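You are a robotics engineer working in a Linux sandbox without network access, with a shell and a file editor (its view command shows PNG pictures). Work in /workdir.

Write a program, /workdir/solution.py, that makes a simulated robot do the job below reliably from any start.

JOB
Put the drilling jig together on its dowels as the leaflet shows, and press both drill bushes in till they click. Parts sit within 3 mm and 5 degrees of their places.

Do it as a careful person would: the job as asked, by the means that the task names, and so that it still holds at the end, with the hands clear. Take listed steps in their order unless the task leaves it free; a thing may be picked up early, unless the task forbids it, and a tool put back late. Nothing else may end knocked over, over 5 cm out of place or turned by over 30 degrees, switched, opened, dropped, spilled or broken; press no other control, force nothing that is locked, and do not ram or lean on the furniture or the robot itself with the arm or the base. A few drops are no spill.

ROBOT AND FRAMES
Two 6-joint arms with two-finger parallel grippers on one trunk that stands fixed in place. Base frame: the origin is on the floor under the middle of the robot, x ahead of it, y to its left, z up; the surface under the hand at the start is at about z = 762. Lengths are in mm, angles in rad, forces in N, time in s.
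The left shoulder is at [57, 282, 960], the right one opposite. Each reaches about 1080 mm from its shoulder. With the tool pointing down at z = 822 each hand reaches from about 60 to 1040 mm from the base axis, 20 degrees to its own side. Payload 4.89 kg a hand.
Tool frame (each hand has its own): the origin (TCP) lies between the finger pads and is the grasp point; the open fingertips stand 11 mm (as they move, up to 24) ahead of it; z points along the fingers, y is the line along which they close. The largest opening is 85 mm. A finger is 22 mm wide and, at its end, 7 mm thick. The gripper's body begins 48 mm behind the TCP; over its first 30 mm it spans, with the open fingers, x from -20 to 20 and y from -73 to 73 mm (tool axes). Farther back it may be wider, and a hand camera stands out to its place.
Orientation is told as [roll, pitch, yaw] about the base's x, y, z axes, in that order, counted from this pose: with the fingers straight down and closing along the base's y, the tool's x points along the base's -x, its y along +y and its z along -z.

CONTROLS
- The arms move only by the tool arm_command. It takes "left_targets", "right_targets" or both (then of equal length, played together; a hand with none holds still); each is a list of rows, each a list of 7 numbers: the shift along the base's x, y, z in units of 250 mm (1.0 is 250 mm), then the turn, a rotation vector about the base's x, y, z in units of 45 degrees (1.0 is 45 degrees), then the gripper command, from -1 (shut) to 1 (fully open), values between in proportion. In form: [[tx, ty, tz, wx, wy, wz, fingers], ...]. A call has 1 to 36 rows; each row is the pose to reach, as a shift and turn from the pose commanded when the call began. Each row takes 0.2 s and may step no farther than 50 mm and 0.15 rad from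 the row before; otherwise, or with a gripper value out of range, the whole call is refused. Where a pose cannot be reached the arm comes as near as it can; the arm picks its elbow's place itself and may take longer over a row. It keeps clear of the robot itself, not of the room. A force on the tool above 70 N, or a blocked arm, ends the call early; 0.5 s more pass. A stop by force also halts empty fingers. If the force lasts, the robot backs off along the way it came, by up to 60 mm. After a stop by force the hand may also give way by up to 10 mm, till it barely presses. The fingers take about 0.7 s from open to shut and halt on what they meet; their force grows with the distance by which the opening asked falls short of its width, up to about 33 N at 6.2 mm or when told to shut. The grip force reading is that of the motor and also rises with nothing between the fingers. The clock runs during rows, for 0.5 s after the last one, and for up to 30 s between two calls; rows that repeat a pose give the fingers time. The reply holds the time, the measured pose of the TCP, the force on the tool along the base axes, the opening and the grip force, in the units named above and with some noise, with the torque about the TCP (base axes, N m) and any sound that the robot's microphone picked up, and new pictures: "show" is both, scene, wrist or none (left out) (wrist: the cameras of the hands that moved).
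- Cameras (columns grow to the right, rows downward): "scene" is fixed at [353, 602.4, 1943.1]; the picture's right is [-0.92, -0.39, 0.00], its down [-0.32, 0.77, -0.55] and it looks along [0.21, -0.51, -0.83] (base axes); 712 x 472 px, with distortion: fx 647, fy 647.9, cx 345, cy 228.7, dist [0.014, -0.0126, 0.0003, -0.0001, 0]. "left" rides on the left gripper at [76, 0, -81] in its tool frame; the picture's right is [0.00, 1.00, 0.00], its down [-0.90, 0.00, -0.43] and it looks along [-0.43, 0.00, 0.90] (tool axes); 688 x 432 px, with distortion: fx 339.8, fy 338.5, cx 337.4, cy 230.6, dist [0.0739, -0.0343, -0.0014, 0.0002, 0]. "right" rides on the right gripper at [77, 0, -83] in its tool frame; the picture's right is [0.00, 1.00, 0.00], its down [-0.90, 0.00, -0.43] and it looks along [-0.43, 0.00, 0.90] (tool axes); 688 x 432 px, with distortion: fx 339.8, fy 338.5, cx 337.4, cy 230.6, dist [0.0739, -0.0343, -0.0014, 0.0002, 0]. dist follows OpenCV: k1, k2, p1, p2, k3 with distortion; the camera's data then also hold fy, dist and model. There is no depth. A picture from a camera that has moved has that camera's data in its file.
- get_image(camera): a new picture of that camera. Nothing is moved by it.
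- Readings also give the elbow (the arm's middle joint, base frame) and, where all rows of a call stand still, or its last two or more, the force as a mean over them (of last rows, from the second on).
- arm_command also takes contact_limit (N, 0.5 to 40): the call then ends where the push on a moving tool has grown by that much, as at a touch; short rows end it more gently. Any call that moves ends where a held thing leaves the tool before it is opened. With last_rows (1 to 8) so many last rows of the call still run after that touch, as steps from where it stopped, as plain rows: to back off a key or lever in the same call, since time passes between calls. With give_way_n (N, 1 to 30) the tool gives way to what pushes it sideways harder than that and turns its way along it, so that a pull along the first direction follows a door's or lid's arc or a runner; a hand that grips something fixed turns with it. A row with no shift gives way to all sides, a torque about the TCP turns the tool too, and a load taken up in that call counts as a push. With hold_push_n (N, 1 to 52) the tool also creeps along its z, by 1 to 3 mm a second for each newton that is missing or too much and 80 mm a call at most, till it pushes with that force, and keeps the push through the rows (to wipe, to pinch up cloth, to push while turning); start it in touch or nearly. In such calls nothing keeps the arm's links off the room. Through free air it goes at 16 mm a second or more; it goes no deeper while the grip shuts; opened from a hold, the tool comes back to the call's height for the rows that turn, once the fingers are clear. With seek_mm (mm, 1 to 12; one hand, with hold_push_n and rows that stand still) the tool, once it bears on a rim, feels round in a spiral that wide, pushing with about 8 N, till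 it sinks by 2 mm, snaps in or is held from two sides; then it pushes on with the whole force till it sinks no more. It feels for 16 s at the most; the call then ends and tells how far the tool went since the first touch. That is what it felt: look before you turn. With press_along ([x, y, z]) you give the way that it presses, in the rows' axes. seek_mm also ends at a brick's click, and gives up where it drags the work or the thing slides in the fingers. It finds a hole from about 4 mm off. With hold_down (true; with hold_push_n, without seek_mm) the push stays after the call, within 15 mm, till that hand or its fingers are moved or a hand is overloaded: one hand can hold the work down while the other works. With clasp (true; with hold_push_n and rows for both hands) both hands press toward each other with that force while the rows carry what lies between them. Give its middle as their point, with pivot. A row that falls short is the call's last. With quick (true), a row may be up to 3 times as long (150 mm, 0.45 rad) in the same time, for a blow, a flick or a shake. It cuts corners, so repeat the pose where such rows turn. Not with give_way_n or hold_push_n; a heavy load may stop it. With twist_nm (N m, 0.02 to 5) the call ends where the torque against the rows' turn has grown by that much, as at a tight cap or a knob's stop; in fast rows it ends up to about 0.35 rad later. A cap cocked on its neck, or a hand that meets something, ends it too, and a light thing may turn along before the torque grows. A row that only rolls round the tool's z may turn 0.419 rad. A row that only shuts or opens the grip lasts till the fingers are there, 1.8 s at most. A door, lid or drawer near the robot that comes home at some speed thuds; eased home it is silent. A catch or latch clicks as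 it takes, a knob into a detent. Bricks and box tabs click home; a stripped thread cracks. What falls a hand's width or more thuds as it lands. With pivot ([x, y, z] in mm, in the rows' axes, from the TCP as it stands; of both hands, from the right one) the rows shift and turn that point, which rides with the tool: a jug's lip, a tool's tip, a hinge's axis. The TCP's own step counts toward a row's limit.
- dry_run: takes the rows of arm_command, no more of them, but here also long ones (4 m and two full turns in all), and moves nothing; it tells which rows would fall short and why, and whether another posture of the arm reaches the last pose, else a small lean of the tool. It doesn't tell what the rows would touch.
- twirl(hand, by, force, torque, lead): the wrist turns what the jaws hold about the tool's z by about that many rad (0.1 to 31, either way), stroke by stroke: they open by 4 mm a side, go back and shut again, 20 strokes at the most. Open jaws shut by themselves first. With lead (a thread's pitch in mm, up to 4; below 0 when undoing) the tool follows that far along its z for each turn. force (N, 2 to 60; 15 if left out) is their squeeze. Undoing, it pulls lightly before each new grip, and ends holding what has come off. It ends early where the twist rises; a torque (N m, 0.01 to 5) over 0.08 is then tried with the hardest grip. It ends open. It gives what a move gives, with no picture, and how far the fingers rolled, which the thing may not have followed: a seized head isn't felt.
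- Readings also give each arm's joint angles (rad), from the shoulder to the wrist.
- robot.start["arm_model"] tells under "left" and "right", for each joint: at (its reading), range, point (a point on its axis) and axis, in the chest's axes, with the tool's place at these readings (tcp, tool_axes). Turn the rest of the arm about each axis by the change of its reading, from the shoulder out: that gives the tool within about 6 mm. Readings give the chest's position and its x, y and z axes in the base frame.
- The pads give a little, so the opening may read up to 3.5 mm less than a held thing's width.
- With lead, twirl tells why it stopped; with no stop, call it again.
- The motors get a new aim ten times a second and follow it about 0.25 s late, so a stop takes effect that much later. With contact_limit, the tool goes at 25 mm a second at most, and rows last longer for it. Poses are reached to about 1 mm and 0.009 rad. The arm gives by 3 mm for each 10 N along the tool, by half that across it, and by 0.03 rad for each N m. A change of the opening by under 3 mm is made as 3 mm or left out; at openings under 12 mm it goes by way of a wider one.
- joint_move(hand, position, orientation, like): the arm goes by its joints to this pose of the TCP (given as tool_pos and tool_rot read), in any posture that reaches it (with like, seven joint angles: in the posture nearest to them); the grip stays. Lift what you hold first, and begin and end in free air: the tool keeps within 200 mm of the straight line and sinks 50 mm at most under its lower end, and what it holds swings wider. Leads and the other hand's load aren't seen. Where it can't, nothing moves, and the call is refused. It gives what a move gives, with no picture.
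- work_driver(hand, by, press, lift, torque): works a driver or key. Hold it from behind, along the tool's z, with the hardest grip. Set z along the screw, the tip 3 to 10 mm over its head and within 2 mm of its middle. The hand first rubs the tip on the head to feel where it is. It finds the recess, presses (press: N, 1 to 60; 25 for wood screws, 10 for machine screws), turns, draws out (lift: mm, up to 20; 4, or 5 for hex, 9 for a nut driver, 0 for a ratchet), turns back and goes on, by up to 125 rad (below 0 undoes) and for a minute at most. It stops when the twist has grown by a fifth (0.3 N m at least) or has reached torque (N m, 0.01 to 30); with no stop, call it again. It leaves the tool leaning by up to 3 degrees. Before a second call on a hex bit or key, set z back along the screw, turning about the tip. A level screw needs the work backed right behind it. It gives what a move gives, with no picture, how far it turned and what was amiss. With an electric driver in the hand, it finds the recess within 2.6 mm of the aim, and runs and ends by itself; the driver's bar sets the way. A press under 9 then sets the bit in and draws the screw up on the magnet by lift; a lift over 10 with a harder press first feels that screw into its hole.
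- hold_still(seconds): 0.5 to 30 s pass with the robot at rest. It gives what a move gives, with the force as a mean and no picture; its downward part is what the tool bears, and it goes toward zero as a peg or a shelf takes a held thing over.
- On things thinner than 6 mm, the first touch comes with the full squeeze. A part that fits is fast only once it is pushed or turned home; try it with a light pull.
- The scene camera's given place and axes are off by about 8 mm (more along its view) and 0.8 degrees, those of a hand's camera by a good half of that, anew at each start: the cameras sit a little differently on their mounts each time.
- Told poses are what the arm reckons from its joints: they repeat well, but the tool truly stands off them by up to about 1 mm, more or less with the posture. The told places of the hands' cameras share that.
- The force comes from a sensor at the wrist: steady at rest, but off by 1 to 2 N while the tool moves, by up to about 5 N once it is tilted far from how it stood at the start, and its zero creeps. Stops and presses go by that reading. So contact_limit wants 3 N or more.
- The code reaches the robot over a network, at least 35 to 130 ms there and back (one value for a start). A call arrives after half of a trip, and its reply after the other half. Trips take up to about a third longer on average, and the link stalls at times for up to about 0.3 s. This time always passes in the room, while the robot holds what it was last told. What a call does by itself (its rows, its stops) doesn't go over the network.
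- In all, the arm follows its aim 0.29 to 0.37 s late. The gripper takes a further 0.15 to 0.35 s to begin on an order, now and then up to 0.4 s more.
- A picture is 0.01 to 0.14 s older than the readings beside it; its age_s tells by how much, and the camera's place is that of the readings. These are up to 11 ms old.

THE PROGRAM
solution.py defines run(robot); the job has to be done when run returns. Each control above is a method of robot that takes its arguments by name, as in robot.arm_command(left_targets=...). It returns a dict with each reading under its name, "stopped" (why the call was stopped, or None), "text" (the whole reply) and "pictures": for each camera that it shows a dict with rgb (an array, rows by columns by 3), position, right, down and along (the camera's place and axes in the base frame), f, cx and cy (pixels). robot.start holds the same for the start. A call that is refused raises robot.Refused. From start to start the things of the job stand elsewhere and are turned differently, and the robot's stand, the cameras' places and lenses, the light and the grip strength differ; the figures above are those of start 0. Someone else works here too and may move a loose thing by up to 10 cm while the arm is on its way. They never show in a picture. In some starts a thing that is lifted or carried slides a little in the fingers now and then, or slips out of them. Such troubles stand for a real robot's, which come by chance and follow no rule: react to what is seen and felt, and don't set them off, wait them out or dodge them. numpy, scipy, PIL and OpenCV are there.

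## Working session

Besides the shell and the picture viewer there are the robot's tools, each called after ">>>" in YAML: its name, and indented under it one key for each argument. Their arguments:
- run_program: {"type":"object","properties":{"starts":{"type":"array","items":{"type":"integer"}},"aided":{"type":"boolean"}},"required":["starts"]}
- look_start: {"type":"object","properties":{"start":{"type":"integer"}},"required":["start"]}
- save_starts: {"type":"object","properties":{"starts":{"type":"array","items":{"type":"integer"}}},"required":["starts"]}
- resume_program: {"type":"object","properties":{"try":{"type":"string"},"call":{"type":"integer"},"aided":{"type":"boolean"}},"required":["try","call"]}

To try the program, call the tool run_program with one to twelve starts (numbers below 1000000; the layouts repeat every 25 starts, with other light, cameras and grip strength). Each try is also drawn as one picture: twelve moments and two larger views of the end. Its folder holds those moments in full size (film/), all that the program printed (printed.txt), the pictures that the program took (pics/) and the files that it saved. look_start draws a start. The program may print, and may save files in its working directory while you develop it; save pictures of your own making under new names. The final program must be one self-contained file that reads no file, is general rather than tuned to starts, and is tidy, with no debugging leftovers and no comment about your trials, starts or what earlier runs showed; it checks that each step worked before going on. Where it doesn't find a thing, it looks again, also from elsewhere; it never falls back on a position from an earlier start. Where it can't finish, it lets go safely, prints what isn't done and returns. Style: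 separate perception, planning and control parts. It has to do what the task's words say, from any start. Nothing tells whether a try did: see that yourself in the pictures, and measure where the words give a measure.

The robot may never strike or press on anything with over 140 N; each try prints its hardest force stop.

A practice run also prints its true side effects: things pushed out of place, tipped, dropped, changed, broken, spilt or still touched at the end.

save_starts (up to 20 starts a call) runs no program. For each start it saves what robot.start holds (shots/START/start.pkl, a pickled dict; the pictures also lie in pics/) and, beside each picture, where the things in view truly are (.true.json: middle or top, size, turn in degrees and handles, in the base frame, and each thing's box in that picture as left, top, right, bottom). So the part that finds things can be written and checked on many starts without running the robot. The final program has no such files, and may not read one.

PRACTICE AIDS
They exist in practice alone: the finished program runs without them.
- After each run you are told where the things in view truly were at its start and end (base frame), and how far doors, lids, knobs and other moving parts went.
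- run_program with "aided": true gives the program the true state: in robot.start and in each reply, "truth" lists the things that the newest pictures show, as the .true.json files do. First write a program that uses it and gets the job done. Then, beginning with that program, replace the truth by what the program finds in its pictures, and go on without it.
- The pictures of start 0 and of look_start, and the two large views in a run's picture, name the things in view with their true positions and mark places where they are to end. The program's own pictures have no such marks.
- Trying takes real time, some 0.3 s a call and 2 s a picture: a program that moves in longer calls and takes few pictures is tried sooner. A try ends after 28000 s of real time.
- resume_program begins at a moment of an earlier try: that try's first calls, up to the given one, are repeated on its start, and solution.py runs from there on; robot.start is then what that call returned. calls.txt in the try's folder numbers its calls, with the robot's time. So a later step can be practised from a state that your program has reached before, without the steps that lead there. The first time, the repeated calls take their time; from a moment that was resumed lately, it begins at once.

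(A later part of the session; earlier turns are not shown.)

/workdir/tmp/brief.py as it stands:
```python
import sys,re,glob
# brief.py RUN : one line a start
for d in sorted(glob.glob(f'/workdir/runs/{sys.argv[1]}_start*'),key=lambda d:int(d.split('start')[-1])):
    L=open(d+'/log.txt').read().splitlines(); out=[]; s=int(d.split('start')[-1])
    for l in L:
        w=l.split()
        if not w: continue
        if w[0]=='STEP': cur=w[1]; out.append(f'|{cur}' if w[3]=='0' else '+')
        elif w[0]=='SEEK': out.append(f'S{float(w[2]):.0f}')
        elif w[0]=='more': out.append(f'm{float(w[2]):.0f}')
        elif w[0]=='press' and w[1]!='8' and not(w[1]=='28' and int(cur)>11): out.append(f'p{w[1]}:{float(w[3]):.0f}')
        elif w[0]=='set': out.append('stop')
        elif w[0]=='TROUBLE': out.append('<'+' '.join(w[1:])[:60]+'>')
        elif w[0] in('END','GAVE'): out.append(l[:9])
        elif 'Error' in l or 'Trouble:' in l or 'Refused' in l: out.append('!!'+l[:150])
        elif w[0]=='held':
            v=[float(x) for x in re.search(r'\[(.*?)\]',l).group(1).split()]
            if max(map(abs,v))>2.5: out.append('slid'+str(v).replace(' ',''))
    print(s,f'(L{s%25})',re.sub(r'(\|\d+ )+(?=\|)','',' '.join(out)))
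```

>>> run_program:
  starts: [0,1,3,4,7,13,15,19]
  aided: true

```text
start 0: the program ran to its end; ended at 735 s after 419 calls; force stops 0; side effects: none; picture: runs/011_start0/film.png
truly, at the start (base frame, mm): backing pad middle [588.0, -177.0, 781.0], turned 20.0 degrees; backing pad middle [697.0, -350.0, 784.0], turned 142.0 degrees; long dowel middle [660.0, 210.0, 804.0], turned -90.0 degrees; long dowel middle [660.0, 168.0, 804.0], turned -90.0 degrees; long dowel middle [660.0, 126.0, 804.0], turned -90.0 degrees; long dowel middle [715.0, 210.0, 804.0], turned -90.0 degrees; long dowel middle [715.0, 168.0, 804.0], turned -90.0 degrees; long dowel middle [715.0, 126.0, 804.0], turned -90.0 degrees; long fence middle [865.0, -50.0, 789.0], turned -90.0 degrees; short guide middle [796.0, 228.0, 789.0], turned 119.0 degrees; end stop middle [813.0, -70.0, 789.0], turned -90.0 degrees; bush bridge middle [858.0, -295.0, 780.0], turned 0.0 degrees; drill bush middle [695.0, -282.0, 784.0], turned 81.0 degrees; drill bush middle [790.0, -408.0, 772.0], turned 2.0 degrees; jig base middle [715.0, -70.0, 786.0], turned -90.0 degrees; drill bit middle [850.0, 381.0, 826.0], turned -90.0 degrees
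truly, at the end (base frame, mm): backing pad middle [715.0, 0.0, 800.0], turned -90.0 degrees; backing pad middle [715.0, -155.0, 800.0], turned -90.0 degrees; long dowel middle [748.0, 54.0, 812.0], turned -120.0 degrees; long dowel middle [747.0, -160.0, 812.0], turned -149.0 degrees; long dowel middle [747.0, -101.0, 803.0], turned -162.0 degrees; long dowel middle [683.0, 0.0, 812.0], turned -115.0 degrees; long dowel middle [682.0, -60.0, 812.0], turned -60.0 degrees; long dowel middle [747.0, 0.0, 812.0], turned -45.0 degrees; long fence middle [865.0, -50.0, 789.0], turned -90.0 degrees; short guide middle [796.0, 228.0, 789.0], turned 119.0 degrees; end stop middle [813.0, -70.0, 789.0], turned -90.0 degrees; bush bridge middle [858.0, -295.0, 780.0], turned 0.0 degrees; drill bush middle [695.0, -282.0, 784.0], turned 81.0 degrees; drill bush middle [790.0, -408.0, 772.0], turned 2.0 degrees
truly, parts that move: extraction switch turns from 0 (shut) to 90 (open) degrees: 0 at the start, 0 to 0 on the way, 0 at the end; drill power switch turns from 0 (shut) to 90 (open) degrees: 0 at the start, 0 to 0 on the way, 0 at the end
Step 3: the dowel slipped out of the fingers.
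Step 3: the dowel isn't where it was.
Step 8: the dowel can't be grasped where it lies.
Step 8: the dowel can't be grasped where it lies.
Step 8: the dowel can't be grasped where it lies.
Step 8: the dowel can't be grasped where it lies.
Step 8: the dowel can't be grasped where it lies.
Step 8: the dowel can't be grasped where it lies.
Step 8: the dowel can't be grasped where it lies.
Step 8: the dowel can't be grasped where it lies.
Step 8: the dowel can't be grasped where it lies.
Step 8: the fingers didn't close on the dowel as they should.

start 1: the program ran to its end; ended at 607 s after 348 calls; force stops 0; side effects: none; picture: runs/011_start1/film.png
truly, at the start (base frame, mm): backing pad middle [673.0, -389.0, 781.0], turned -158.0 degrees; backing pad middle [715.0, -267.0, 784.0], turned 175.0 degrees; long dowel middle [660.0, 210.0, 804.0], turned -90.0 degrees; long dowel middle [660.0, 168.0, 804.0], turned -90.0 degrees; long dowel middle [660.0, 126.0, 804.0], turned -90.0 degrees; long dowel middle [715.0, 210.0, 804.0], turned -90.0 degrees; long dowel middle [715.0, 168.0, 804.0], turned -90.0 degrees; long dowel middle [715.0, 126.0, 804.0], turned -90.0 degrees; long fence middle [865.0, -50.0, 789.0], turned -90.0 degrees; short guide middle [565.0, 83.0, 775.0], turned 86.0 degrees; end stop middle [813.0, -70.0, 789.0], turned -90.0 degrees; bush bridge middle [898.0, -367.0, 780.0], turned 179.0 degrees; drill bush middle [777.0, -389.0, 773.0], turned 28.0 degrees; drill bush middle [864.0, -213.0, 784.0], turned 163.0 degrees; jig base middle [715.0, -70.0, 786.0], turned -90.0 degrees; drilling jig board middle [750.0, -70.0, 778.0], turned -90.0 degrees
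truly, at the end (base frame, mm): backing pad middle [714.0, 0.0, 800.0], turned -90.0 degrees; backing pad middle [714.0, -155.0, 800.0], turned -90.0 degrees; long dowel middle [660.0, 210.0, 804.0], turned -90.0 degrees; long dowel middle [660.0, 168.0, 804.0], turned -90.0 degrees; long dowel middle [747.0, -160.0, 812.0], turned -150.0 degrees; long dowel middle [715.0, 210.0, 804.0], turned -90.0 degrees; long dowel middle [715.0, 168.0, 804.0], turned -90.0 degrees; long dowel middle [760.0, 9.0, 820.0], turned 170.0 degrees; long fence middle [865.0, -50.0, 789.0], turned -90.0 degrees; short guide middle [565.0, 83.0, 775.0], turned 86.0 degrees; end stop middle [813.0, -70.0, 789.0], turned -90.0 degrees; bush bridge middle [898.0, -367.0, 780.0], turned 179.0 degrees; drill bush middle [776.0, -389.0, 773.0], turned 29.0 degrees
truly, parts that move: extraction switch turns from 0 (shut) to 90 (open) degrees: 0 at the start, 0 to 0 on the way, 0 at the end
Step 4: the dowel doesn't go home.
Step 4: the dowel doesn't go home.
Step 4: the dowel doesn't go home.
Step 4: the dowel doesn't go home.
Step 4: the dowel doesn't go home.
Step 4: the dowel doesn't go home.
Step 4: the dowel doesn't go home.
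Step 4: the dowel doesn't go home.
Step 4: the dowel doesn't go home.
Step 4: the dowel doesn't go home.

start 3: the program ran to its end; ended at 1321 s after 684 calls; force stops 1, the hardest at 77 N; side effects: none; picture: runs/011_start3/film.png
truly, at the start (base frame, mm): backing pad middle [1012.0, -411.0, 780.0], turned -118.0 degrees; backing pad middle [819.0, -314.0, 784.0], turned 95.0 degrees; long dowel middle [760.0, 160.0, 804.0], turned -90.0 degrees; long dowel middle [760.0, 118.0, 804.0], turned -90.0 degrees; long dowel middle [760.0, 76.0, 804.0], turned -90.0 degrees; long dowel middle [815.0, 160.0, 804.0], turned -90.0 degrees; long dowel middle [815.0, 118.0, 804.0], turned -90.0 degrees; long dowel middle [815.0, 76.0, 804.0], turned -90.0 degrees; long fence middle [940.0, -306.0, 789.0], turned 96.0 degrees; short guide middle [957.0, 55.0, 789.0], turned -107.0 degrees; end stop middle [687.0, -35.0, 786.0], turned 131.0 degrees; bush bridge middle [713.0, -249.0, 780.0], turned 5.0 degrees; drill bush middle [653.0, -327.0, 772.0], turned -51.0 degrees; drill bush middle [774.0, -341.0, 784.0], turned 95.0 degrees; jig base middle [815.0, -120.0, 786.0], turned -90.0 degrees
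truly, at the end (base frame, mm): backing pad middle [826.0, -48.0, 800.0], turned -88.0 degrees; backing pad middle [831.0, -203.0, 800.0], turned -88.0 degrees; long dowel middle [857.0, 8.0, 812.0], turned -2.0 degrees; long dowel middle [858.0, -46.0, 812.0], turned -114.0 degrees; long dowel middle [864.0, -207.0, 812.0], turned -114.0 degrees; long dowel middle [795.0, -109.0, 812.0], turned -54.0 degrees; long dowel middle [793.0, -49.0, 812.0], turned 149.0 degrees; long dowel middle [792.0, 6.0, 812.0], turned -88.0 degrees; long fence middle [837.0, -132.0, 823.0], turned -88.0 degrees; short guide middle [795.0, -78.0, 813.0], turned -88.0 degrees; end stop middle [824.0, 7.0, 813.0], turned -178.0 degrees; bush bridge middle [736.0, -249.0, 780.0], turned 1.0 degrees; drill bush middle [653.0, -327.0, 772.0], turned -51.0 degrees; drill bush middle [795.0, -340.0, 784.0], turned 96.0 degrees
truly, parts that move: extraction switch turns from 0 (shut) to 90 (open) degrees: 0 at the start, 0 to 0 on the way, 0 at the end
Step 2: the backing pad isn't where it was.
Step 2: the backing pad isn't where it was.
Step 2: the backing pad isn't where it was.
Step 5: the dowel doesn't go home.
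Step 9: the long fence doesn't go in.
Step 9: the long fence can't be brought to its place.
Step 12: the fingers didn't close on the bush bridge as they should.
Step 12: the bush bridge can't be grasped where it lies.
Step 12: the bush bridge can't be grasped where it lies.
Step 12: the bush bridge can't be grasped where it lies.
Step 12: the bush bridge can't be grasped where it lies.
Step 12: the bush bridge can't be grasped where it lies.
Step 12: the bush bridge can't be grasped where it lies.
Step 12: the bush bridge can't be grasped where it lies.
Step 12: the bush bridge can't be grasped where it lies.
Step 12: the bush bridge can't be grasped where it lies.

start 4: the program ran to its end; ended at 626 s after 387 calls; force stops 0; side effects: jig base was pushed out of place; picture: runs/011_start4/film.png
truly, at the start (base frame, mm): backing pad middle [722.0, -173.0, 784.0], turned 103.0 degrees; backing pad middle [778.0, -215.0, 784.0], turned -90.0 degrees; long dowel middle [660.0, 310.0, 804.0], turned -90.0 degrees; long dowel middle [660.0, 268.0, 804.0], turned -90.0 degrees; long dowel middle [660.0, 226.0, 804.0], turned -90.0 degrees; long dowel middle [715.0, 310.0, 804.0], turned -90.0 degrees; long dowel middle [715.0, 268.0, 804.0], turned -90.0 degrees; long dowel middle [715.0, 226.0, 804.0], turned -90.0 degrees; long fence middle [865.0, 50.0, 789.0], turned -90.0 degrees; short guide middle [878.0, 279.0, 789.0], turned -169.0 degrees; end stop middle [776.0, -316.0, 775.0], turned 176.0 degrees; bush bridge middle [846.0, -131.0, 780.0], turned 92.0 degrees; drill bush middle [858.0, -277.0, 784.0], turned 118.0 degrees; drill bush middle [801.0, -58.0, 784.0], turned 64.0 degrees; drill bit middle [850.0, 481.0, 826.0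], turned -90.0 degrees; drill bit middle [850.0, 533.0, 826.0], turned -90.0 degrees
truly, at the end (base frame, mm): backing pad middle [629.0, 29.0, 808.0], turned 125.0 degrees; backing pad middle [716.0, -98.0, 803.0], turned -55.0 degrees; long dowel middle [641.0, 242.0, 804.0], turned -87.0 degrees; long dowel middle [643.0, 200.0, 804.0], turned -87.0 degrees; long dowel middle [748.0, 154.0, 804.0], turned -92.0 degrees; long dowel middle [621.0, 91.0, 832.0], turned -68.0 degrees; long dowel middle [655.0, 48.0, 821.0], turned 1.0 degrees; long dowel middle [746.0, -84.0, 816.0], turned 1.0 degrees; long fence middle [857.0, -8.0, 789.0], turned -88.0 degrees; short guide middle [859.0, 223.0, 789.0], turned -160.0 degrees; end stop middle [778.0, -358.0, 775.0], turned -178.0 degrees; bush bridge middle [846.0, -190.0, 780.0], turned 94.0 degrees; drill bush middle [864.0, -335.0, 784.0], turned 121.0 degrees; drill bush middle [818.0, -130.0, 784.0], turned 25.0 degrees
truly, parts that move: extraction switch turns from 0 (shut) to 90 (open) degrees: 0 at the start, 0 to 0 on the way, 0 at the end
Step 5: the dowel doesn't go home.
Step 5: the dowel can't be brought to its place.
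Step 5: the dowel isn't where it was.
Step 5: the dowel isn't where it was.
Step 5: the jig isn't where it was.
Step 5: the dowel doesn't go home.
Step 5: the dowel doesn't go home.
Step 5: the dowel doesn't go home.
Step 5: the dowel doesn't go home.
Step 5: the dowel doesn't go home.

start 7: the program ran to its end; ended at 767 s after 469 calls; force stops 0; side effects: none; picture: runs/011_start7/film.png
truly, at the start (base frame, mm): backing pad middle [763.0, -287.0, 784.0], turned 11.0 degrees; backing pad middle [786.0, -213.0, 784.0], turned -117.0 degrees; long dowel middle [710.0, 260.0, 804.0], turned -90.0 degrees; long dowel middle [710.0, 218.0, 804.0], turned -90.0 degrees; long dowel middle [710.0, 176.0, 804.0], turned -90.0 degrees; long dowel middle [765.0, 260.0, 804.0], turned -90.0 degrees; long dowel middle [765.0, 218.0, 804.0], turned -90.0 degrees; long dowel middle [765.0, 176.0, 804.0], turned -90.0 degrees; long fence middle [915.0, 0.0, 789.0], turned -90.0 degrees; short guide middle [828.0, 260.0, 789.0], turned 82.0 degrees; end stop middle [863.0, -20.0, 789.0], turned -90.0 degrees; bush bridge middle [908.0, -245.0, 780.0], turned 0.0 degrees; drill bush middle [638.0, -25.0, 772.0], turned 100.0 degrees; drill bush middle [854.0, -135.0, 784.0], turned 162.0 degrees; jig base middle [765.0, -20.0, 786.0], turned -90.0 degrees; drilling jig board middle [800.0, -20.0, 778.0], turned -90.0 degrees
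truly, at the end (base frame, mm): backing pad middle [766.0, -106.0, 800.0], turned 90.0 degrees; backing pad middle [766.0, 49.0, 800.0], turned -90.0 degrees; long dowel middle [734.0, 49.0, 812.0], turned -31.0 degrees; long dowel middle [735.0, 102.0, 813.0], turned -101.0 degrees; long dowel middle [799.0, -111.0, 812.0], turned -149.0 degrees; long dowel middle [733.0, -11.0, 812.0], turned -120.0 degrees; long dowel middle [799.0, 103.0, 812.0], turned -45.0 degrees; long dowel middle [799.0, 49.0, 812.0], turned -31.0 degrees; long fence middle [916.0, 0.0, 789.0], turned -90.0 degrees; short guide middle [829.0, 260.0, 789.0], turned 82.0 degrees; end stop middle [864.0, -20.0, 789.0], turned -90.0 degrees; bush bridge middle [908.0, -245.0, 780.0], turned 0.0 degrees; drill bush middle [638.0, -25.0, 772.0], turned 100.0 degrees; drill bush middle [855.0, -135.0, 784.0], turned 162.0 degrees
truly, parts that move: extraction switch turns from 0 (shut) to 90 (open) degrees: 0 at the start, 0 to 0 on the way, 0 at the end
Step 8: the dowel doesn't go home.
Step 8: the dowel doesn't go home.
Step 8: the dowel doesn't go home.
Step 9: the long fence isn't where it was.
Step 9: the long fence isn't where it was.
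Step 9: the long fence isn't where it was.
Step 9: the long fence isn't where it was.
Step 9: the long fence isn't where it was.
Step 9: the long fence isn't where it was.
Step 9: the long fence isn't where it was.
Step 9: the long fence isn't where it was.
Step 9: the long fence isn't where it was.
Step 9: the long fence isn't where it was.

start 13: the program ran to its end; ended at 828 s after 536 calls; force stops 0; side effects: none; picture: runs/011_start13/film.png
truly, at the start (base frame, mm): backing pad middle [737.0, -257.0, 781.0], turned -166.0 degrees; backing pad middle [949.0, -392.0, 781.0], turned 145.0 degrees; long dowel middle [810.0, 210.0, 804.0], turned -90.0 degrees; long dowel middle [810.0, 168.0, 804.0], turned -90.0 degrees; long dowel middle [810.0, 126.0, 804.0], turned -90.0 degrees; long dowel middle [865.0, 210.0, 804.0], turned -90.0 degrees; long dowel middle [865.0, 168.0, 804.0], turned -90.0 degrees; long dowel middle [865.0, 126.0, 804.0], turned -90.0 degrees; long fence middle [1015.0, -50.0, 789.0], turned -90.0 degrees; short guide middle [986.0, 197.0, 789.0], turned 17.0 degrees; end stop middle [736.0, -105.0, 786.0], turned 47.0 degrees; bush bridge middle [1060.0, -351.0, 778.0], turned 111.0 degrees; drill bush middle [848.0, -253.0, 784.0], turned -88.0 degrees; drill bush middle [940.0, -296.0, 784.0], turned 166.0 degrees; drill bit middle [1000.0, 381.0, 826.0], turned -90.0 degrees; jig base middle [865.0, -70.0, 786.0], turned -90.0 degrees
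truly, at the end (base frame, mm): backing pad middle [865.0, -156.0, 800.0], turned -90.0 degrees; backing pad middle [866.0, 0.0, 800.0], turned 90.0 degrees; long dowel middle [898.0, -1.0, 812.0], turned -87.0 degrees; long dowel middle [899.0, 53.0, 812.0], turned -90.0 degrees; long dowel middle [898.0, -161.0, 812.0], turned -124.0 degrees; long dowel middle [834.0, -60.0, 812.0], turned -90.0 degrees; long dowel middle [833.0, 0.0, 812.0], turned -34.0 degrees; long dowel middle [834.0, 53.0, 813.0], turned -90.0 degrees; long fence middle [898.0, -80.0, 813.0], turned -90.0 degrees; short guide middle [833.0, -30.0, 813.0], turned -89.0 degrees; end stop middle [867.0, 53.0, 813.0], turned 0.0 degrees; bush bridge middle [865.0, 1.0, 834.0], turned 89.0 degrees; drill bush middle [865.0, 17.0, 840.0], turned -61.0 degrees; drill bush middle [865.0, -15.0, 840.0], turned -124.0 degrees
truly, parts that move: extraction switch turns from 0 (shut) to 90 (open) degrees: 0 at the start, 0 to 0 on the way, 0 at the end
Step 8: the dowel doesn't go home.
Step 9: the long fence slipped out of the fingers.

start 15: the program ran to its end; ended at 1207 s after 788 calls; force stops 0; side effects: none; picture: runs/011_start15/film.png
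truly, at the start (base frame, mm): backing pad middle [789.0, -212.0, 784.0], turned -109.0 degrees; backing pad middle [591.0, -165.0, 781.0], turned -76.0 degrees; long dowel middle [660.0, 310.0, 804.0], turned -90.0 degrees; long dowel middle [660.0, 268.0, 804.0], turned -90.0 degrees; long dowel middle [660.0, 226.0, 804.0], turned -90.0 degrees; long dowel middle [715.0, 310.0, 804.0], turned -90.0 degrees; long dowel middle [715.0, 268.0, 804.0], turned -90.0 degrees; long dowel middle [715.0, 226.0, 804.0], turned -90.0 degrees; long fence middle [872.0, 110.0, 789.0], turned 92.0 degrees; short guide middle [805.0, 329.0, 789.0], turned -124.0 degrees; end stop middle [619.0, 166.0, 789.0], turned -104.0 degrees; bush bridge middle [907.0, -258.0, 779.0], turned 75.0 degrees; drill bush middle [605.0, -235.0, 784.0], turned 101.0 degrees; drill bush middle [645.0, -245.0, 787.0], turned -90.0 degrees; jig base middle [715.0, 30.0, 786.0], turned -90.0 degrees; drilling jig board middle [750.0, 30.0, 778.0], turned -90.0 degrees
truly, at the end (base frame, mm): backing pad middle [717.0, -56.0, 800.0], turned -90.0 degrees; backing pad middle [718.0, 99.0, 800.0], turned -90.0 degrees; long dowel middle [686.0, 38.0, 812.0], turned -166.0 degrees; long dowel middle [686.0, 152.0, 813.0], turned -101.0 degrees; long dowel middle [685.0, 99.0, 812.0], turned -146.0 degrees; long dowel middle [751.0, 153.0, 813.0], turned -101.0 degrees; long dowel middle [751.0, 99.0, 812.0], turned -33.0 degrees; long dowel middle [750.0, -62.0, 812.0], turned -34.0 degrees; long fence middle [750.0, 18.0, 813.0], turned 90.0 degrees; short guide middle [686.0, 68.0, 813.0], turned 92.0 degrees; end stop middle [719.0, 153.0, 813.0], turned -179.0 degrees; bush bridge middle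 [718.0, 99.0, 834.0], turned 90.0 degrees; drill bush middle [718.0, 115.0, 840.0], turned 100.0 degrees; drill bush middle [718.0, 83.0, 840.0], turned -30.0 degrees
truly, parts that move: extraction switch turns from 0 (shut) to 90 (open) degrees: 0 at the start, 0 to 0 on the way, 0 at the end; drill power switch turns from 0 (shut) to 90 (open) degrees: 0 at the start, 0 to 0 on the way, 0 at the end
Step 5: the dowel doesn't go home.
Step 5: the dowel doesn't go home.
Step 5: the dowel doesn't go home.
Step 5: the dowel doesn't go home.
Step 5: the dowel doesn't go home.
Step 6: the dowel isn't where it was.
Step 8: the dowel doesn't go home.
Step 8: the dowel doesn't go home.
Step 8: the dowel doesn't go home.
Step 8: the dowel doesn't go home.
Step 8: the dowel doesn't go home.
Step 8: the dowel doesn't go home.

start 19: the program ran to its end; ended at 719 s after 451 calls; force stops 0; side effects: none; picture: runs/011_start19/film.png
truly, at the start (base frame, mm): backing pad middle [903.0, -207.0, 784.0], turned -173.0 degrees; backing pad middle [886.0, -295.0, 784.0], turned -67.0 degrees; long dowel middle [760.0, 260.0, 804.0], turned -90.0 degrees; long dowel middle [760.0, 218.0, 804.0], turned -90.0 degrees; long dowel middle [760.0, 176.0, 804.0], turned -90.0 degrees; long dowel middle [815.0, 260.0, 804.0], turned -90.0 degrees; long dowel middle [815.0, 218.0, 804.0], turned -90.0 degrees; long dowel middle [815.0, 176.0, 804.0], turned -90.0 degrees; long fence middle [665.0, 115.0, 775.0], turned -88.0 degrees; short guide middle [930.0, 210.0, 789.0], turned -149.0 degrees; end stop middle [955.0, 97.0, 789.0], turned 138.0 degrees; bush bridge middle [993.0, -335.0, 779.0], turned -160.0 degrees; drill bush middle [921.0,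 -140.0, 784.0], turned -18.0 degrees; drill bush middle [961.0, -255.0, 784.0], turned -69.0 degrees; jig base middle [815.0, -20.0, 786.0], turned -90.0 degrees; drilling jig board middle [850.0, -20.0, 778.0], turned -90.0 degrees
truly, at the end (base frame, mm): backing pad middle [815.0, 50.0, 800.0], turned -90.0 degrees; backing pad middle [815.0, -105.0, 800.0], turned -90.0 degrees; long dowel middle [848.0, 50.0, 812.0], turned -30.0 degrees; long dowel middle [848.0, 104.0, 812.0], turned -60.0 degrees; long dowel middle [849.0, -109.0, 812.0], turned -160.0 degrees; long dowel middle [783.0, -10.0, 812.0], turned -45.0 degrees; long dowel middle [783.0, 104.0, 812.0], turned -105.0 degrees; long dowel middle [783.0, 50.0, 812.0], turned -31.0 degrees; long fence middle [667.0, 115.0, 775.0], turned -87.0 degrees; short guide middle [930.0, 210.0, 789.0], turned -149.0 degrees; end stop middle [955.0, 97.0, 789.0], turned 138.0 degrees; bush bridge middle [993.0, -336.0, 779.0], turned -160.0 degrees; drill bush middle [921.0, -140.0, 784.0], turned -18.0 degrees; drill bush middle [961.0, -255.0, 784.0], turned -69.0 degrees
truly, parts that move: extraction switch turns from 0 (shut) to 90 (open) degrees: 0 at the start, 0 to 0 on the way, 0 at the end
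Step 9: the long fence isn't where it was.
Step 9: there is no free way for the left hand.
Step 9: there is no free way for the left hand.
Step 9: there is no free way for the left hand.
Step 9: there is no free way for the left hand.
Step 9: there is no free way for the left hand.
Step 9: there is no free way for the left hand.
Step 9: there is no free way for the left hand.
Step 9: there is no free way for the left hand.
Step 9: there is no free way for the left hand.
```

```bash
cd /workdir && python tmp/brief.py 011; wc -l dev/p*.py dev/xlib.py; cat build.sh
```

```text
0 (L0) |0 S-1 |1 slid[-0.2,0.0,3.4,1.0] |2 <the dowel slipped out of the fingers> + <the dowel isn't where it was> + |6 m4 p28:0 |7 <the dowel can't be grasped where it lies> + <the dowel can't be grasped where it lies> + <the dowel can't be grasped where it lies> + <the dowel can't be grasped where it lies> + <the dowel can't be grasped where it lies> + <the dowel can't be grasped where it lies> + <the dowel can't be grasped where it lies> + <the dowel can't be grasped where it lies> + <the dowel can't be grasped where it lies> + <the fingers didn't close on the dowel as they should> GAVE UP END 735.2
1 (L1) |1 S-1 |3 slid[-6.1,0.1,-4.9,18.0] S21 S20 S17 S16 slid[1.8,-0.1,10.1,-12.3] slid[2.2,-0.1,-5.8,-7.0] slid[-7.9,0.0,-0.3,19.0] slid[0.2,-0.0,-1.4,2.9] S14 S14 m13 <the dowel doesn't go home> + <the dowel doesn't go home> + <the dowel doesn't go home> + <the dowel doesn't go home> + <the dowel doesn't go home> + <the dowel doesn't go home> + <the dowel doesn't go home> + <the dowel doesn't go home> + <the dowel doesn't go home> + <the dowel doesn't go home> GAVE UP END 607.2
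3 (L3) |0 S-1 |1 <the backing pad isn't where it was> + <the backing pad isn't where it was> + <the backing pad isn't where it was> + slid[-2.0,0.0,-0.3,-2.8] slid[1.1,-0.0,6.8,13.1] S0 |4 slid[2.8,-0.1,-3.3,-2.5] S12 m3 p28:5 p36:5 p40:5 p52:2 <the dowel doesn't go home> + p28:1 |6 slid[2.2,-0.1,-3.3,-2.0] m3 |7 m4 p28:3 p36:2 p40:1 p52:0 |8 slid[6.5,0.0,0.0,-0.6] S43 S43 S43 S43 S43 S43 <the long fence doesn't go in> + <the long fence can't be brought to its place> + slid[11.4,-0.1,9.7,3.0] m41 p28:1 |9 m16 |10 S38 m37 p28:36 p36:0 |11 <the fingers didn't close on the bush bridge as they should> + <the bush bridge can't be grasped where it lies> + <the bush bridge can't be grasped where it lies> + <the bush bridge can't be grasped where it lies> + <the bush bridge can't be grasped where it lies> + <the bush bridge can't be grasped where it lies> + <the bush bridge can't be grasped where it lies> + <the bush bridge can't be grasped where it lies> + <the bush bridge can't be grasped where it lies> + <the bush bridge can't be grasped where it lies> GAVE UP END 1321.
4 (L4) |4 m9 p28:10 p36:9 p40:9 p52:8 <the dowel doesn't go home> + slid[-7.2,-0.1,-2.8,23.0] slid[4.7,-0.0,7.1,-19.0] slid[-0.7,-0.0,-9.7,20.0] <the dowel can't be brought to its place> + <the dowel isn't where it was> + <the dowel isn't where it was> + <the jig isn't where it was> + <the dowel doesn't go home> + <the dowel doesn't go home> + <the dowel doesn't go home> + <the dowel doesn't go home> + <the dowel doesn't go home> GAVE UP END 625.7
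7 (L7) |7 m7 p28:6 p36:6 p40:6 p52:4 <the dowel doesn't go home> + p28:5 p36:4 p40:4 p52:3 <the dowel doesn't go home> + p28:4 p36:4 p40:3 p52:2 <the dowel doesn't go home> + p28:2 p36:2 p40:2 p52:1 |8 <the long fence isn't where it was> + <the long fence isn't where it was> + <the long fence isn't where it was> + <the long fence isn't where it was> + <the long fence isn't where it was> + <the long fence isn't where it was> + <the long fence isn't where it was> + <the long fence isn't where it was> + <the long fence isn't where it was> + <the long fence isn't where it was> GAVE UP END 766.9
13 (L13) |0 S-1 |3 m10 p28:3 p36:2 p40:2 p52:-1 |4 m10 p28:2 p36:1 p40:1 |5 m6 p28:0 |7 m9 p28:4 p36:4 p40:3 p52:2 <the dowel doesn't go home> + p28:1 p36:1 |8 <the long fence slipped out of the fingers> + slid[-3.3,0.0,-1.0,1.5] S36 m35 |10 slid[0.5,0.1,4.0,-0.0] |12 p36:1 p40:0 |13 S0 p36:1 p40:1 p52:0 END 827.6
15 (L15) |4 m8 p28:9 p36:8 p40:8 p52:7 <the dowel doesn't go home> + p28:7 p36:7 p40:7 p52:5 <the dowel doesn't go home> + p28:6 p36:6 p40:6 p52:4 <the dowel doesn't go home> + p28:5 p36:5 p40:4 p52:3 <the dowel doesn't go home> + p28:4 p36:3 p40:3 p52:2 <the dowel doesn't go home> + p28:2 p36:1 p40:1 p52:0 |5 <the dowel isn't where it was> + m2 p28:1 |7 m8 p28:8 p36:8 p40:8 p52:6 <the dowel doesn't go home> + p28:7 p36:6 p40:6 p52:5 <the dowel doesn't go home> + p28:6 p36:6 p40:6 p52:4 <the dowel doesn't go home> + p28:5 p36:5 p40:5 p52:4 <the dowel doesn't go home> + p28:4 p36:4 p40:4 p52:2 <the dowel doesn't go home> + p28:3 p36:3 p40:3 p52:1 <the dowel doesn't go home> + p28:2 p36:2 p40:1 |10 m25 p28:28 p36:28 p40:27 p52:-0 |13 p36:-0 END 1206.
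19 (L19) |2 m6 p28:3 p36:2 p40:2 p52:-0 |7 m3 p28:0 |8 <the long fence isn't where it was> + <there is no free way for the left hand> + <there is no free way for the left hand> + <there is no free way for the left hand> + <there is no free way for the left hand> + <there is no free way for the left hand> + <there is no free way for the left hand> + <there is no free way for the left hand> + <there is no free way for the left hand> + <there is no free way for the left hand> GAVE UP END 718.6
    93 dev/p00_head.py
   152 dev/p10_shapes.py
    79 dev/p12_kit.py
    95 dev/p14_parts.py
    98 dev/p16_bench.py
   196 dev/p20_view.py
    83 dev/p22_calib.py
    20 dev/p24_board.py
   205 dev/p26_find.py
    80 dev/p30_kin.py
   130 dev/p32_room.py
   218 dev/p34_hold.py
   124 dev/p40_arm.py
   234 dev/p50_skills.py
   164 dev/p60_job.py
    42 dev/xlib.py
  2013 total
#!/bin/bash
# build.sh dev | final
cd /workdir
if [ "$1" = final ]; then cat dev/p[0-8]*.py | grep -v '#D$' > solution.py; else cat dev/p[0-8]*.py dev/xlib.py $2 > solution.py; fi
python -c "import ast;ast.parse(open('solution.py').read())"; python -m pyflakes solution.py 2>/dev/null | head; wc -l solution.py
```

```bash
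cd /workdir && cat dev/p40_arm.py dev/p50_skills.py
```

```text
# ======================================================================================
# Control: one arm
# ======================================================================================

ROWS_PER_CALL, ROW_SHIFT, ROW_TURN = 36, 44.0, 0.135


def rows_along(leg):
    """Poses along a leg, evenly spaced and each within one row's step of the one before."""
    shifts = np.linalg.norm(np.diff(leg[:, :3, 3], axis=0), axis=1)
    turns = np.linalg.norm(turn_of(leg[1:, :3, :3] @ leg[:-1, :3, :3].transpose(0, 2, 1)), axis=1)
    along = np.r_[0, np.cumsum(np.maximum(shifts / ROW_SHIFT, turns / ROW_TURN) + 1e-9)]
    marks = np.interp(np.linspace(0, along[-1], int(along[-1]) + 2)[1:-1], along, np.arange(len(leg)))
    return [blend(leg[int(mark)], leg[int(mark) + 1], mark % 1) for mark in marks] + [leg[-1]]


class Arm:
    """Moves one hand. Its poses are those of the true gripper, in the work frame."""

    def __init__(self, robot, side):
        self.robot, self.side = robot, side
        self.kinematics = Kinematics(robot.start, side)
        self.reading = robot.start
        self.opening = OPEN
        self.gripper = np.eye(4)
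        self.told_mount = inverse(self.told_pose) @ told_place(robot.start["pictures"][side])
        self.mount, self.cast = self.told_mount, (0.0, 0.0)
        self.told_aim, self.averaged = self.told_pose, 1
        self.clicks = 0

    def read(self, name):
        return np.array(self.reading[f"{self.side}_{name}"], float)

    def from_told(self, tool):
        return inverse(self.kinematics.origin) @ tool @ self.gripper

    @property
    def told_pose(self):
        return pose(self.read("tool_pos"), Rotation.from_euler("xyz", self.read("tool_rot")).as_matrix() @ DOWN)

    @property
    def pose(self):
        return self.from_told(self.told_pose)

    @property
    def aim(self):
        """The commanded pose. The tool scatters round it, so moves are reckoned from it and not from the last reading."""
        return self.from_told(self.told_aim)

    @property
    def gap(self):
        return float(self.read("finger_gap"))

    @property
    def force(self):
        return self.read("contact_force") @ self.kinematics.origin[:3, :3]

    def set_calibration(self, mount, gripper, base):
        """Takes the true places of camera and gripper, and moves the work frame onto the base."""
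        self.gripper, self.mount = gripper, inverse(gripper) @ mount
        self.kinematics.origin = self.kinematics.origin @ pose(base[:3, 3], turn(Z * turn_of(base[:3, :3])[2]))

    def command(self, targets, **options):
        """Plays one row for each pose; returns why it stopped, or None."""
        begin, targets = self.told_aim, self.kinematics.origin @ np.array(targets) @ inverse(self.gripper)
        fingers = np.clip(2 * self.opening / OPEN - 1, -1, 1)
        rows = [np.r_[(row - begin)[:3, 3] / 250, turn_of(row[:3, :3] @ begin[:3, :3].T) / (np.pi / 4), fingers].tolist()
                for row in targets]
        self.reading = self.robot.arm_command(**{f"{self.side}_targets": rows}, **options)
        stopped, aim = self.reading["stopped"], targets[-1]
        self.clicks += any(line.startswith("heard") and ("snap" in line or "click" in line)
                           for line in self.reading["text"].splitlines())
        if stopped and "row's line" in stopped:
            way = unit((aim - begin)[:3, 3])
            aim = pose(aim[:3, 3] + way * ((self.told_pose - aim)[:3, 3] @ way), aim[:3, :3])
        elif stopped or "hold_push_n" in options:
            aim, self.averaged = self.told_pose, 0
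        if not stopped and np.linalg.norm(self.force) < 4:
            self.averaged = min(self.averaged + 1, 5)
            near = np.linalg.norm(offset(aim, self.told_pose) / (2, 2, 2, 0.02, 0.02, 0.02)) < 1
            aim = blend(aim, self.told_pose, 1 / self.averaged if near else 1)
        self.told_aim = aim
        return stopped

    def play(self, legs, **options):
        """Moves along legs of poses that begin at the aim; returns why it stopped, or None."""
        rows = [row for leg in legs for row in rows_along(leg) + [leg[-1]]]
        for first in range(0, len(rows), ROWS_PER_CALL):
            stopped = self.command(rows[first:first + ROWS_PER_CALL], **options)
            if stopped:
                return stopped
        return None

    def follow(self, target, **options):
        """Moves to a pose on the straight way; returns why it stopped, or None."""
        return self.play([straight_leg(self.aim, target)], **options)

    def shift(self, way, pace=ROW_SHIFT, **options):
        """Moves the aim along a straight way, pace mm a row; returns why it stopped, or None."""
        count = min(int(np.linalg.norm(way) / pace) + 1, ROWS_PER_CALL)
        return self.command([shifted(self.aim, way * (k + 1) / count) for k in range(count)], **options)

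    def stand(self, rows, **options):
        return self.command([self.aim] * rows, **options)

    def bear_down(self, force, rows, **options):
        """Creeps down till the hand pushes with that force."""
        return self.stand(rows, hold_push_n=force, press_along=[0, 0, -1], **options)

    def set_opening(self, opening):
        self.opening = opening
        self.stand(2)

    def picture(self):
        self.stand(1)
        return self.robot.get_image(camera=self.side)["pictures"][self.side], self.gap

    def view_of(self, picture, gap):
        return View(picture, self.mount, self.from_told(told_place(picture) @ inverse(self.told_mount)), gap, self.cast)

    def look(self):
        return self.view_of(*self.picture())


# ======================================================================================
# Control: looking, taking, inserting and pressing
# ======================================================================================

LIKELY = 0.36  # the merit from which on a sighting is believed


class Trouble(Exception):
    """Something didn't go as planned; the text tells what."""


@dataclass
class Load:
    """The part in a hand."""

    arm: Arm
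    part: Part
    held: np.ndarray  # its pose in the tool's frame
    width: float

    @property
    def place(self):
        return self.arm.pose @ self.held


class Hands:
    """Works with one arm at a time, while the other waits out of the way."""

    def __init__(self, robot):
        self.arms = [Arm(robot, side) for side in ("left", "right")]
        self.reaches = [arm.kinematics for arm in self.arms]
        self.bench = Bench()
        self.unseen = [box_between((-250, -420, BENCH_LEVEL), (200, 400, 40))]  # where anything may lie
        self.busy = list(self.arms)
        self.load = None
        self.focus = np.zeros(3)  # where the work is going on

    def terrain(self):
        return Terrain(self.bench.blocks() + self.unseen)

    # ---- moving about

    def park(self, arm):
        if arm in self.busy:
            self.swing(arm, arm.kinematics.parked())
            self.busy.remove(arm)

    def travel(self, arm, target):
        for other in self.arms:
            if other is not arm:
                self.park(other)
        self.busy = [arm]
        self.swing(arm, target)

    def swing(self, arm, target):
        load = self.load and carry(self.load.held, self.load.part.kind.skin)
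        gap = self.load.width if self.load else arm.opening
        legs = plan_way(self.terrain(), arm.kinematics, arm.aim, target, gap, load)
        if legs is None:
            raise Trouble(f"there is no free way for the {arm.side} hand")
        self.check(arm.play(legs))

    def check(self, stopped=None):
        """Raises Trouble if the part has left the fingers, or a move through free air was stopped."""
        if self.load and self.load.arm.gap < self.load.width - 5:
            load, self.load = self.load, None
            self.focus = load.place[:3, 3]
            raise Trouble(f"the {load.part.kind.name} slipped out of the fingers")
        if stopped:
            raise Trouble(f"a move was stopped ({stopped})")

    def picture_of(self, arm, target, distance, yaw=0.0, lean=0.0):
        """Takes a picture of a point with a hand's camera; None if the hand can't get there."""
        tool = plan_view(self.terrain(), arm.kinematics, arm.mount, np.array(target, float), distance, rad(yaw), rad(lean))
        if tool is None:
            return None
        self.travel(arm, tool)
        return arm.picture()

    def find_jig(self, views):
        """Corrects the jig's pose by close views."""
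        others = [block for part in self.bench.loose() if part.place is not None for block in part.kind.shape.at(part.place)]
        others += self.load.part.kind.shape.at(self.load.place) if self.load else []
        belief = Belief(self.bench.base, (0.6, 0.6, 0.2, 0.0005, 0.0005, 0.003))
        fit = fit_shape(views, self.bench.jig(), belief, (6, 3, 2), others)
        log(f'   jig sup {fit.support:.2f} n {fit.count}',offset(self.bench.base,fit.place)*DEG); keep('jig',views[-1],items=[(self.bench.jig(),fit.place)])  #D
        if fit.count > 60 and fit.support < 0.3:
            raise Trouble("the jig isn't where it was")
        self.bench.move_base(pose(fit.place[:3, 3], turn(Z * turn_of(fit.place[:3, :3])[2])))

    def fit_in_jig(self, views, part, near):
        """The fit of a part that is thought to sit at a pose in the jig."""
        sway = 1.0 / part.kind.radius
        return fit_shape(views, part.kind.shape, Belief(near, (0.8, 0.8, 0.3, sway, sway, sway)), (5, 3, 2), self.bench.blocks(part))

    # ---- taking a part

    def take(self, part, move):
        arm, kind = self.arms[move.hand], part.kind
        self.focus = part.place[:3, 3]
        arm.opening = opening_for(move.width, move.skew)
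        self.travel(arm, backed(move.tool, STAND_OFF))
        view = arm.look()
        seen = sighting([view], kind, move.place, self.bench.blocks(part), 1.5)
        log(f'  take {kind.name} {arm.side} lean {np.degrees(np.arccos(min(1,-move.tool[2,2]))):.0f} skew {move.skew} cost {move.cost:.1f} merit {seen.merit:.2f}',offset(move.place,seen.place)*DEG,'at',move.place[:3,3].round(),truth_error(arm,kind,seen.place)); keep('take',view,items=[(kind.name,seen.place)])  #D
        if seen.merit < LIKELY:
            part.place = None
            raise Trouble(f"the {kind.name} isn't where it was")
        part.place, tool = seen.place, seen.place @ inverse(move.place) @ move.tool
        self.check(arm.follow(backed(tool, 36)))
        if arm.follow(tool, contact_limit=8) and np.linalg.norm(offset(arm.pose, tool)[:3]) > 2.5:
            arm.follow(backed(tool, STAND_OFF))
            raise Trouble(f"the fingers met something on their way to the {kind.name}")
        arm.set_opening(SHUT)
        log('   gap',arm.gap,'F',arm.force,'off',offset(tool,arm.pose)*DEG)  #D
        if not -4 < arm.gap - move.width < 2.5 + 20 * abs(move.skew):
            self.let_go(arm, max(arm.gap, move.width))
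            raise Trouble(f"the fingers didn't close on the {kind.name} as they should")
        closing = np.eye(3)[np.abs((inverse(move.place) @ move.tool)[:3, 1]).argmax()]
        self.load = Load(arm, part, squared_in_fingers(kind, inverse(arm.pose) @ part.place, closing), move.width)
        part.place = None
        self.check(arm.shift(Z * 36, pace=8))

    def let_go(self, arm, width):
        if self.load:
            self.load.part.place, self.load = self.load.place, None
        arm.set_opening(opening_for(width))
        arm.follow(backed(arm.aim, STAND_OFF))

    # ---- putting it down

    def hover(self, route, patience):
        """Carries the part to just above where it is best put down; returns that move and views from there."""
        load, arm, kind = self.load, self.load.arm, self.load.part.kind
        for _ in range(4):
            move = route.putting(self.arms.index(arm), load.held, load.width, patience)
            if move.cost == np.inf:
                raise Trouble(f"the {kind.name} can't be put anywhere as it is held")
            above = shifted(move.tool, Z * (kind.depth * move.home + 7))
            self.travel(arm, shifted(above, Z * 20))
            self.focus, views = move.place[:3, 3], [arm.look()]
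            touched = arm.follow(above, contact_limit=6)
            self.check()
            views.append(arm.look())
            fit = fit_held(views, kind, load.held)
            log(f'   held sup {fit.support:.2f} n {fit.count}',np.r_[fit.place[:3,3]-load.held[:3,3],turn_of(fit.place[:3,:3]@load.held[:3,:3].T)[1]*57.3],truth_error(arm,kind,views[-1].tool@fit.place),'TOUCHED' if touched else '',f'home {move.home} lean {np.degrees(np.arccos(min(1,-move.tool[2,2]))):.0f}'); [keep('held',v,items=[(kind.name,v.tool@fit.place)],before=load.held) for v in views]  #D
            slid = np.abs(carry(fit.place, kind.core) - carry(load.held, kind.core)).max()
            load.held = fit.place
            if slid < 2.5 and not touched:
                return move, views
            self.check(arm.shift(Z * 20))
        raise Trouble(f"the {kind.name} can't be brought to its place")

    def set_down(self, move):
        load, arm = self.load, self.load.arm
        arm.follow(shifted(move.place @ inverse(load.held), Z * 4))
        arm.shift(-Z * 9, pace=1.5, contact_limit=4)
        arm.shift(Z * max(0.0, arm.force[2] * 0.25))
        log('   set at',move.place[:3,3],move.place[:3,2],load.place[:3,3]-move.place[:3,3],arm.force,truth_error(arm,load.part.kind,move.place))  #D
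        self.let_go(arm, load.width)
        load.part.place = shifted(move.place, (load.part.place - move.place)[:3, 3] * (1, 1, 0))

    def insert(self, step, move, views, tries):
        """Brings the part into its seat, as far as it goes while the fingers hold it."""
        load, arm, kind = self.load, self.load.arm, self.load.part.kind
        self.find_jig(views)
        if kind is BUSH:
            bridge = next(part for part in self.bench.parts if part.kind is BRIDGE)
            bridge.place = self.fit_in_jig(views, bridge, bridge.place).place
        goal = nearest_equal(kind, self.bench.entry(step), move.place)
        tool = goal @ inverse(load.held)

        def height():
            return load.place[2, 3] - goal[2, 3]

        def entered():
            return height() < kind.depth - 2.5

        for force in (12, 18):
            arm.follow(shifted(tool, Z * (kind.depth + 5)))
            arm.follow(shifted(tool, Z * (kind.depth + 2.5)))
            log('   aligned',np.r_[load.place[:3,3]-goal[:3,3],turn_of(load.place[:3,:3]@goal[:3,:3].T)]*DEG,'entry',(goal-self.bench.goal(step))[:2,3])  #D
            arm.shift(-Z * (height() + 3), pace=2, contact_limit=force - 2)
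            log(f'   down h {height():.1f}',load.place[:2,3]-goal[:2,3],'F',arm.force,said(arm),truth_error(arm,kind,goal))  #D
            if not entered():
                arm.bear_down(force, 5, seek_mm=2 + tries)
                log(f'   SEEK h {height():.1f}',load.place[:2,3]-goal[:2,3],'F',arm.force,said(arm),truth_error(arm,kind,goal))  #D
            self.check()
            if entered():
                break
            arm.shift(Z * 7)
        else:
            return False
        if height() > 1.5:
            arm.shift(-Z * (height() + 4), pace=2, contact_limit=22)
            log(f'   more h {height():.1f}',load.place[:2,3]-goal[:2,3],'F',arm.force,said(arm),truth_error(arm,kind,goal))  #D
        arm.shift(Z * max(0.0, arm.force[2] * 0.2))
        place = shifted(self.bench.goal(step), Z * max(height(), 0))
        self.let_go(arm, load.width)
        load.part.place = place
        return True

    def press(self, arm, part, step, clicked):
        """Feels with the shut fingertips how high a part stands in its seat, and presses it home."""
        kind, goal = part.kind, self.bench.goal(step)
        self.focus = goal[:3, 3]
        tool = plan_press(self.bench.terrain(part), arm.kinematics, carry(goal, Z * kind.skin[:, 2].max()), arm.pose)
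        if tool is None:
            raise Trouble(f"the {kind.name} can't be reached to press it")
        height, clicks = max(part.place[2, 3] - goal[2, 3], 0), arm.clicks
        arm.opening = SHUT
        self.travel(arm, shifted(tool, Z * (height + 24)))
        arm.follow(shifted(tool, Z * (height + 3)), contact_limit=8)
        home = False
        for force in (8, 28, 36, 40, 52):
            height = arm.pose[2, 3] - tool[2, 3]
            if force <= 40:
                arm.shift(-Z * (height + 3 + 0.33 * force), pace=2, contact_limit=force)
            else:
                arm.bear_down(force, 15)
            height = arm.pose[2, 3] - tool[2, 3]
            log(f'   press {force} h {height:.1f}',(arm.pose-tool)[:2,3],'F',arm.force,said(arm),truth_error(arm,kind,goal))  #D
            home = abs(height) < 1.3 and (kind is not BUSH or clicked or arm.clicks > clicks or force > 40)
            if home or height < -3:
                break
            arm.shift(Z * (1.5 + 0.3 * max(arm.force[2], 0)))
            arm.follow(shifted(tool, Z * (height + 2)))
        part.place = shifted(goal, Z * max(height, 0))
        arm.shift(Z * (12 + 0.3 * max(arm.force[2], 0)), pace=10)
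        arm.opening = 50
        arm.shift(Z * 35)
        return home
```

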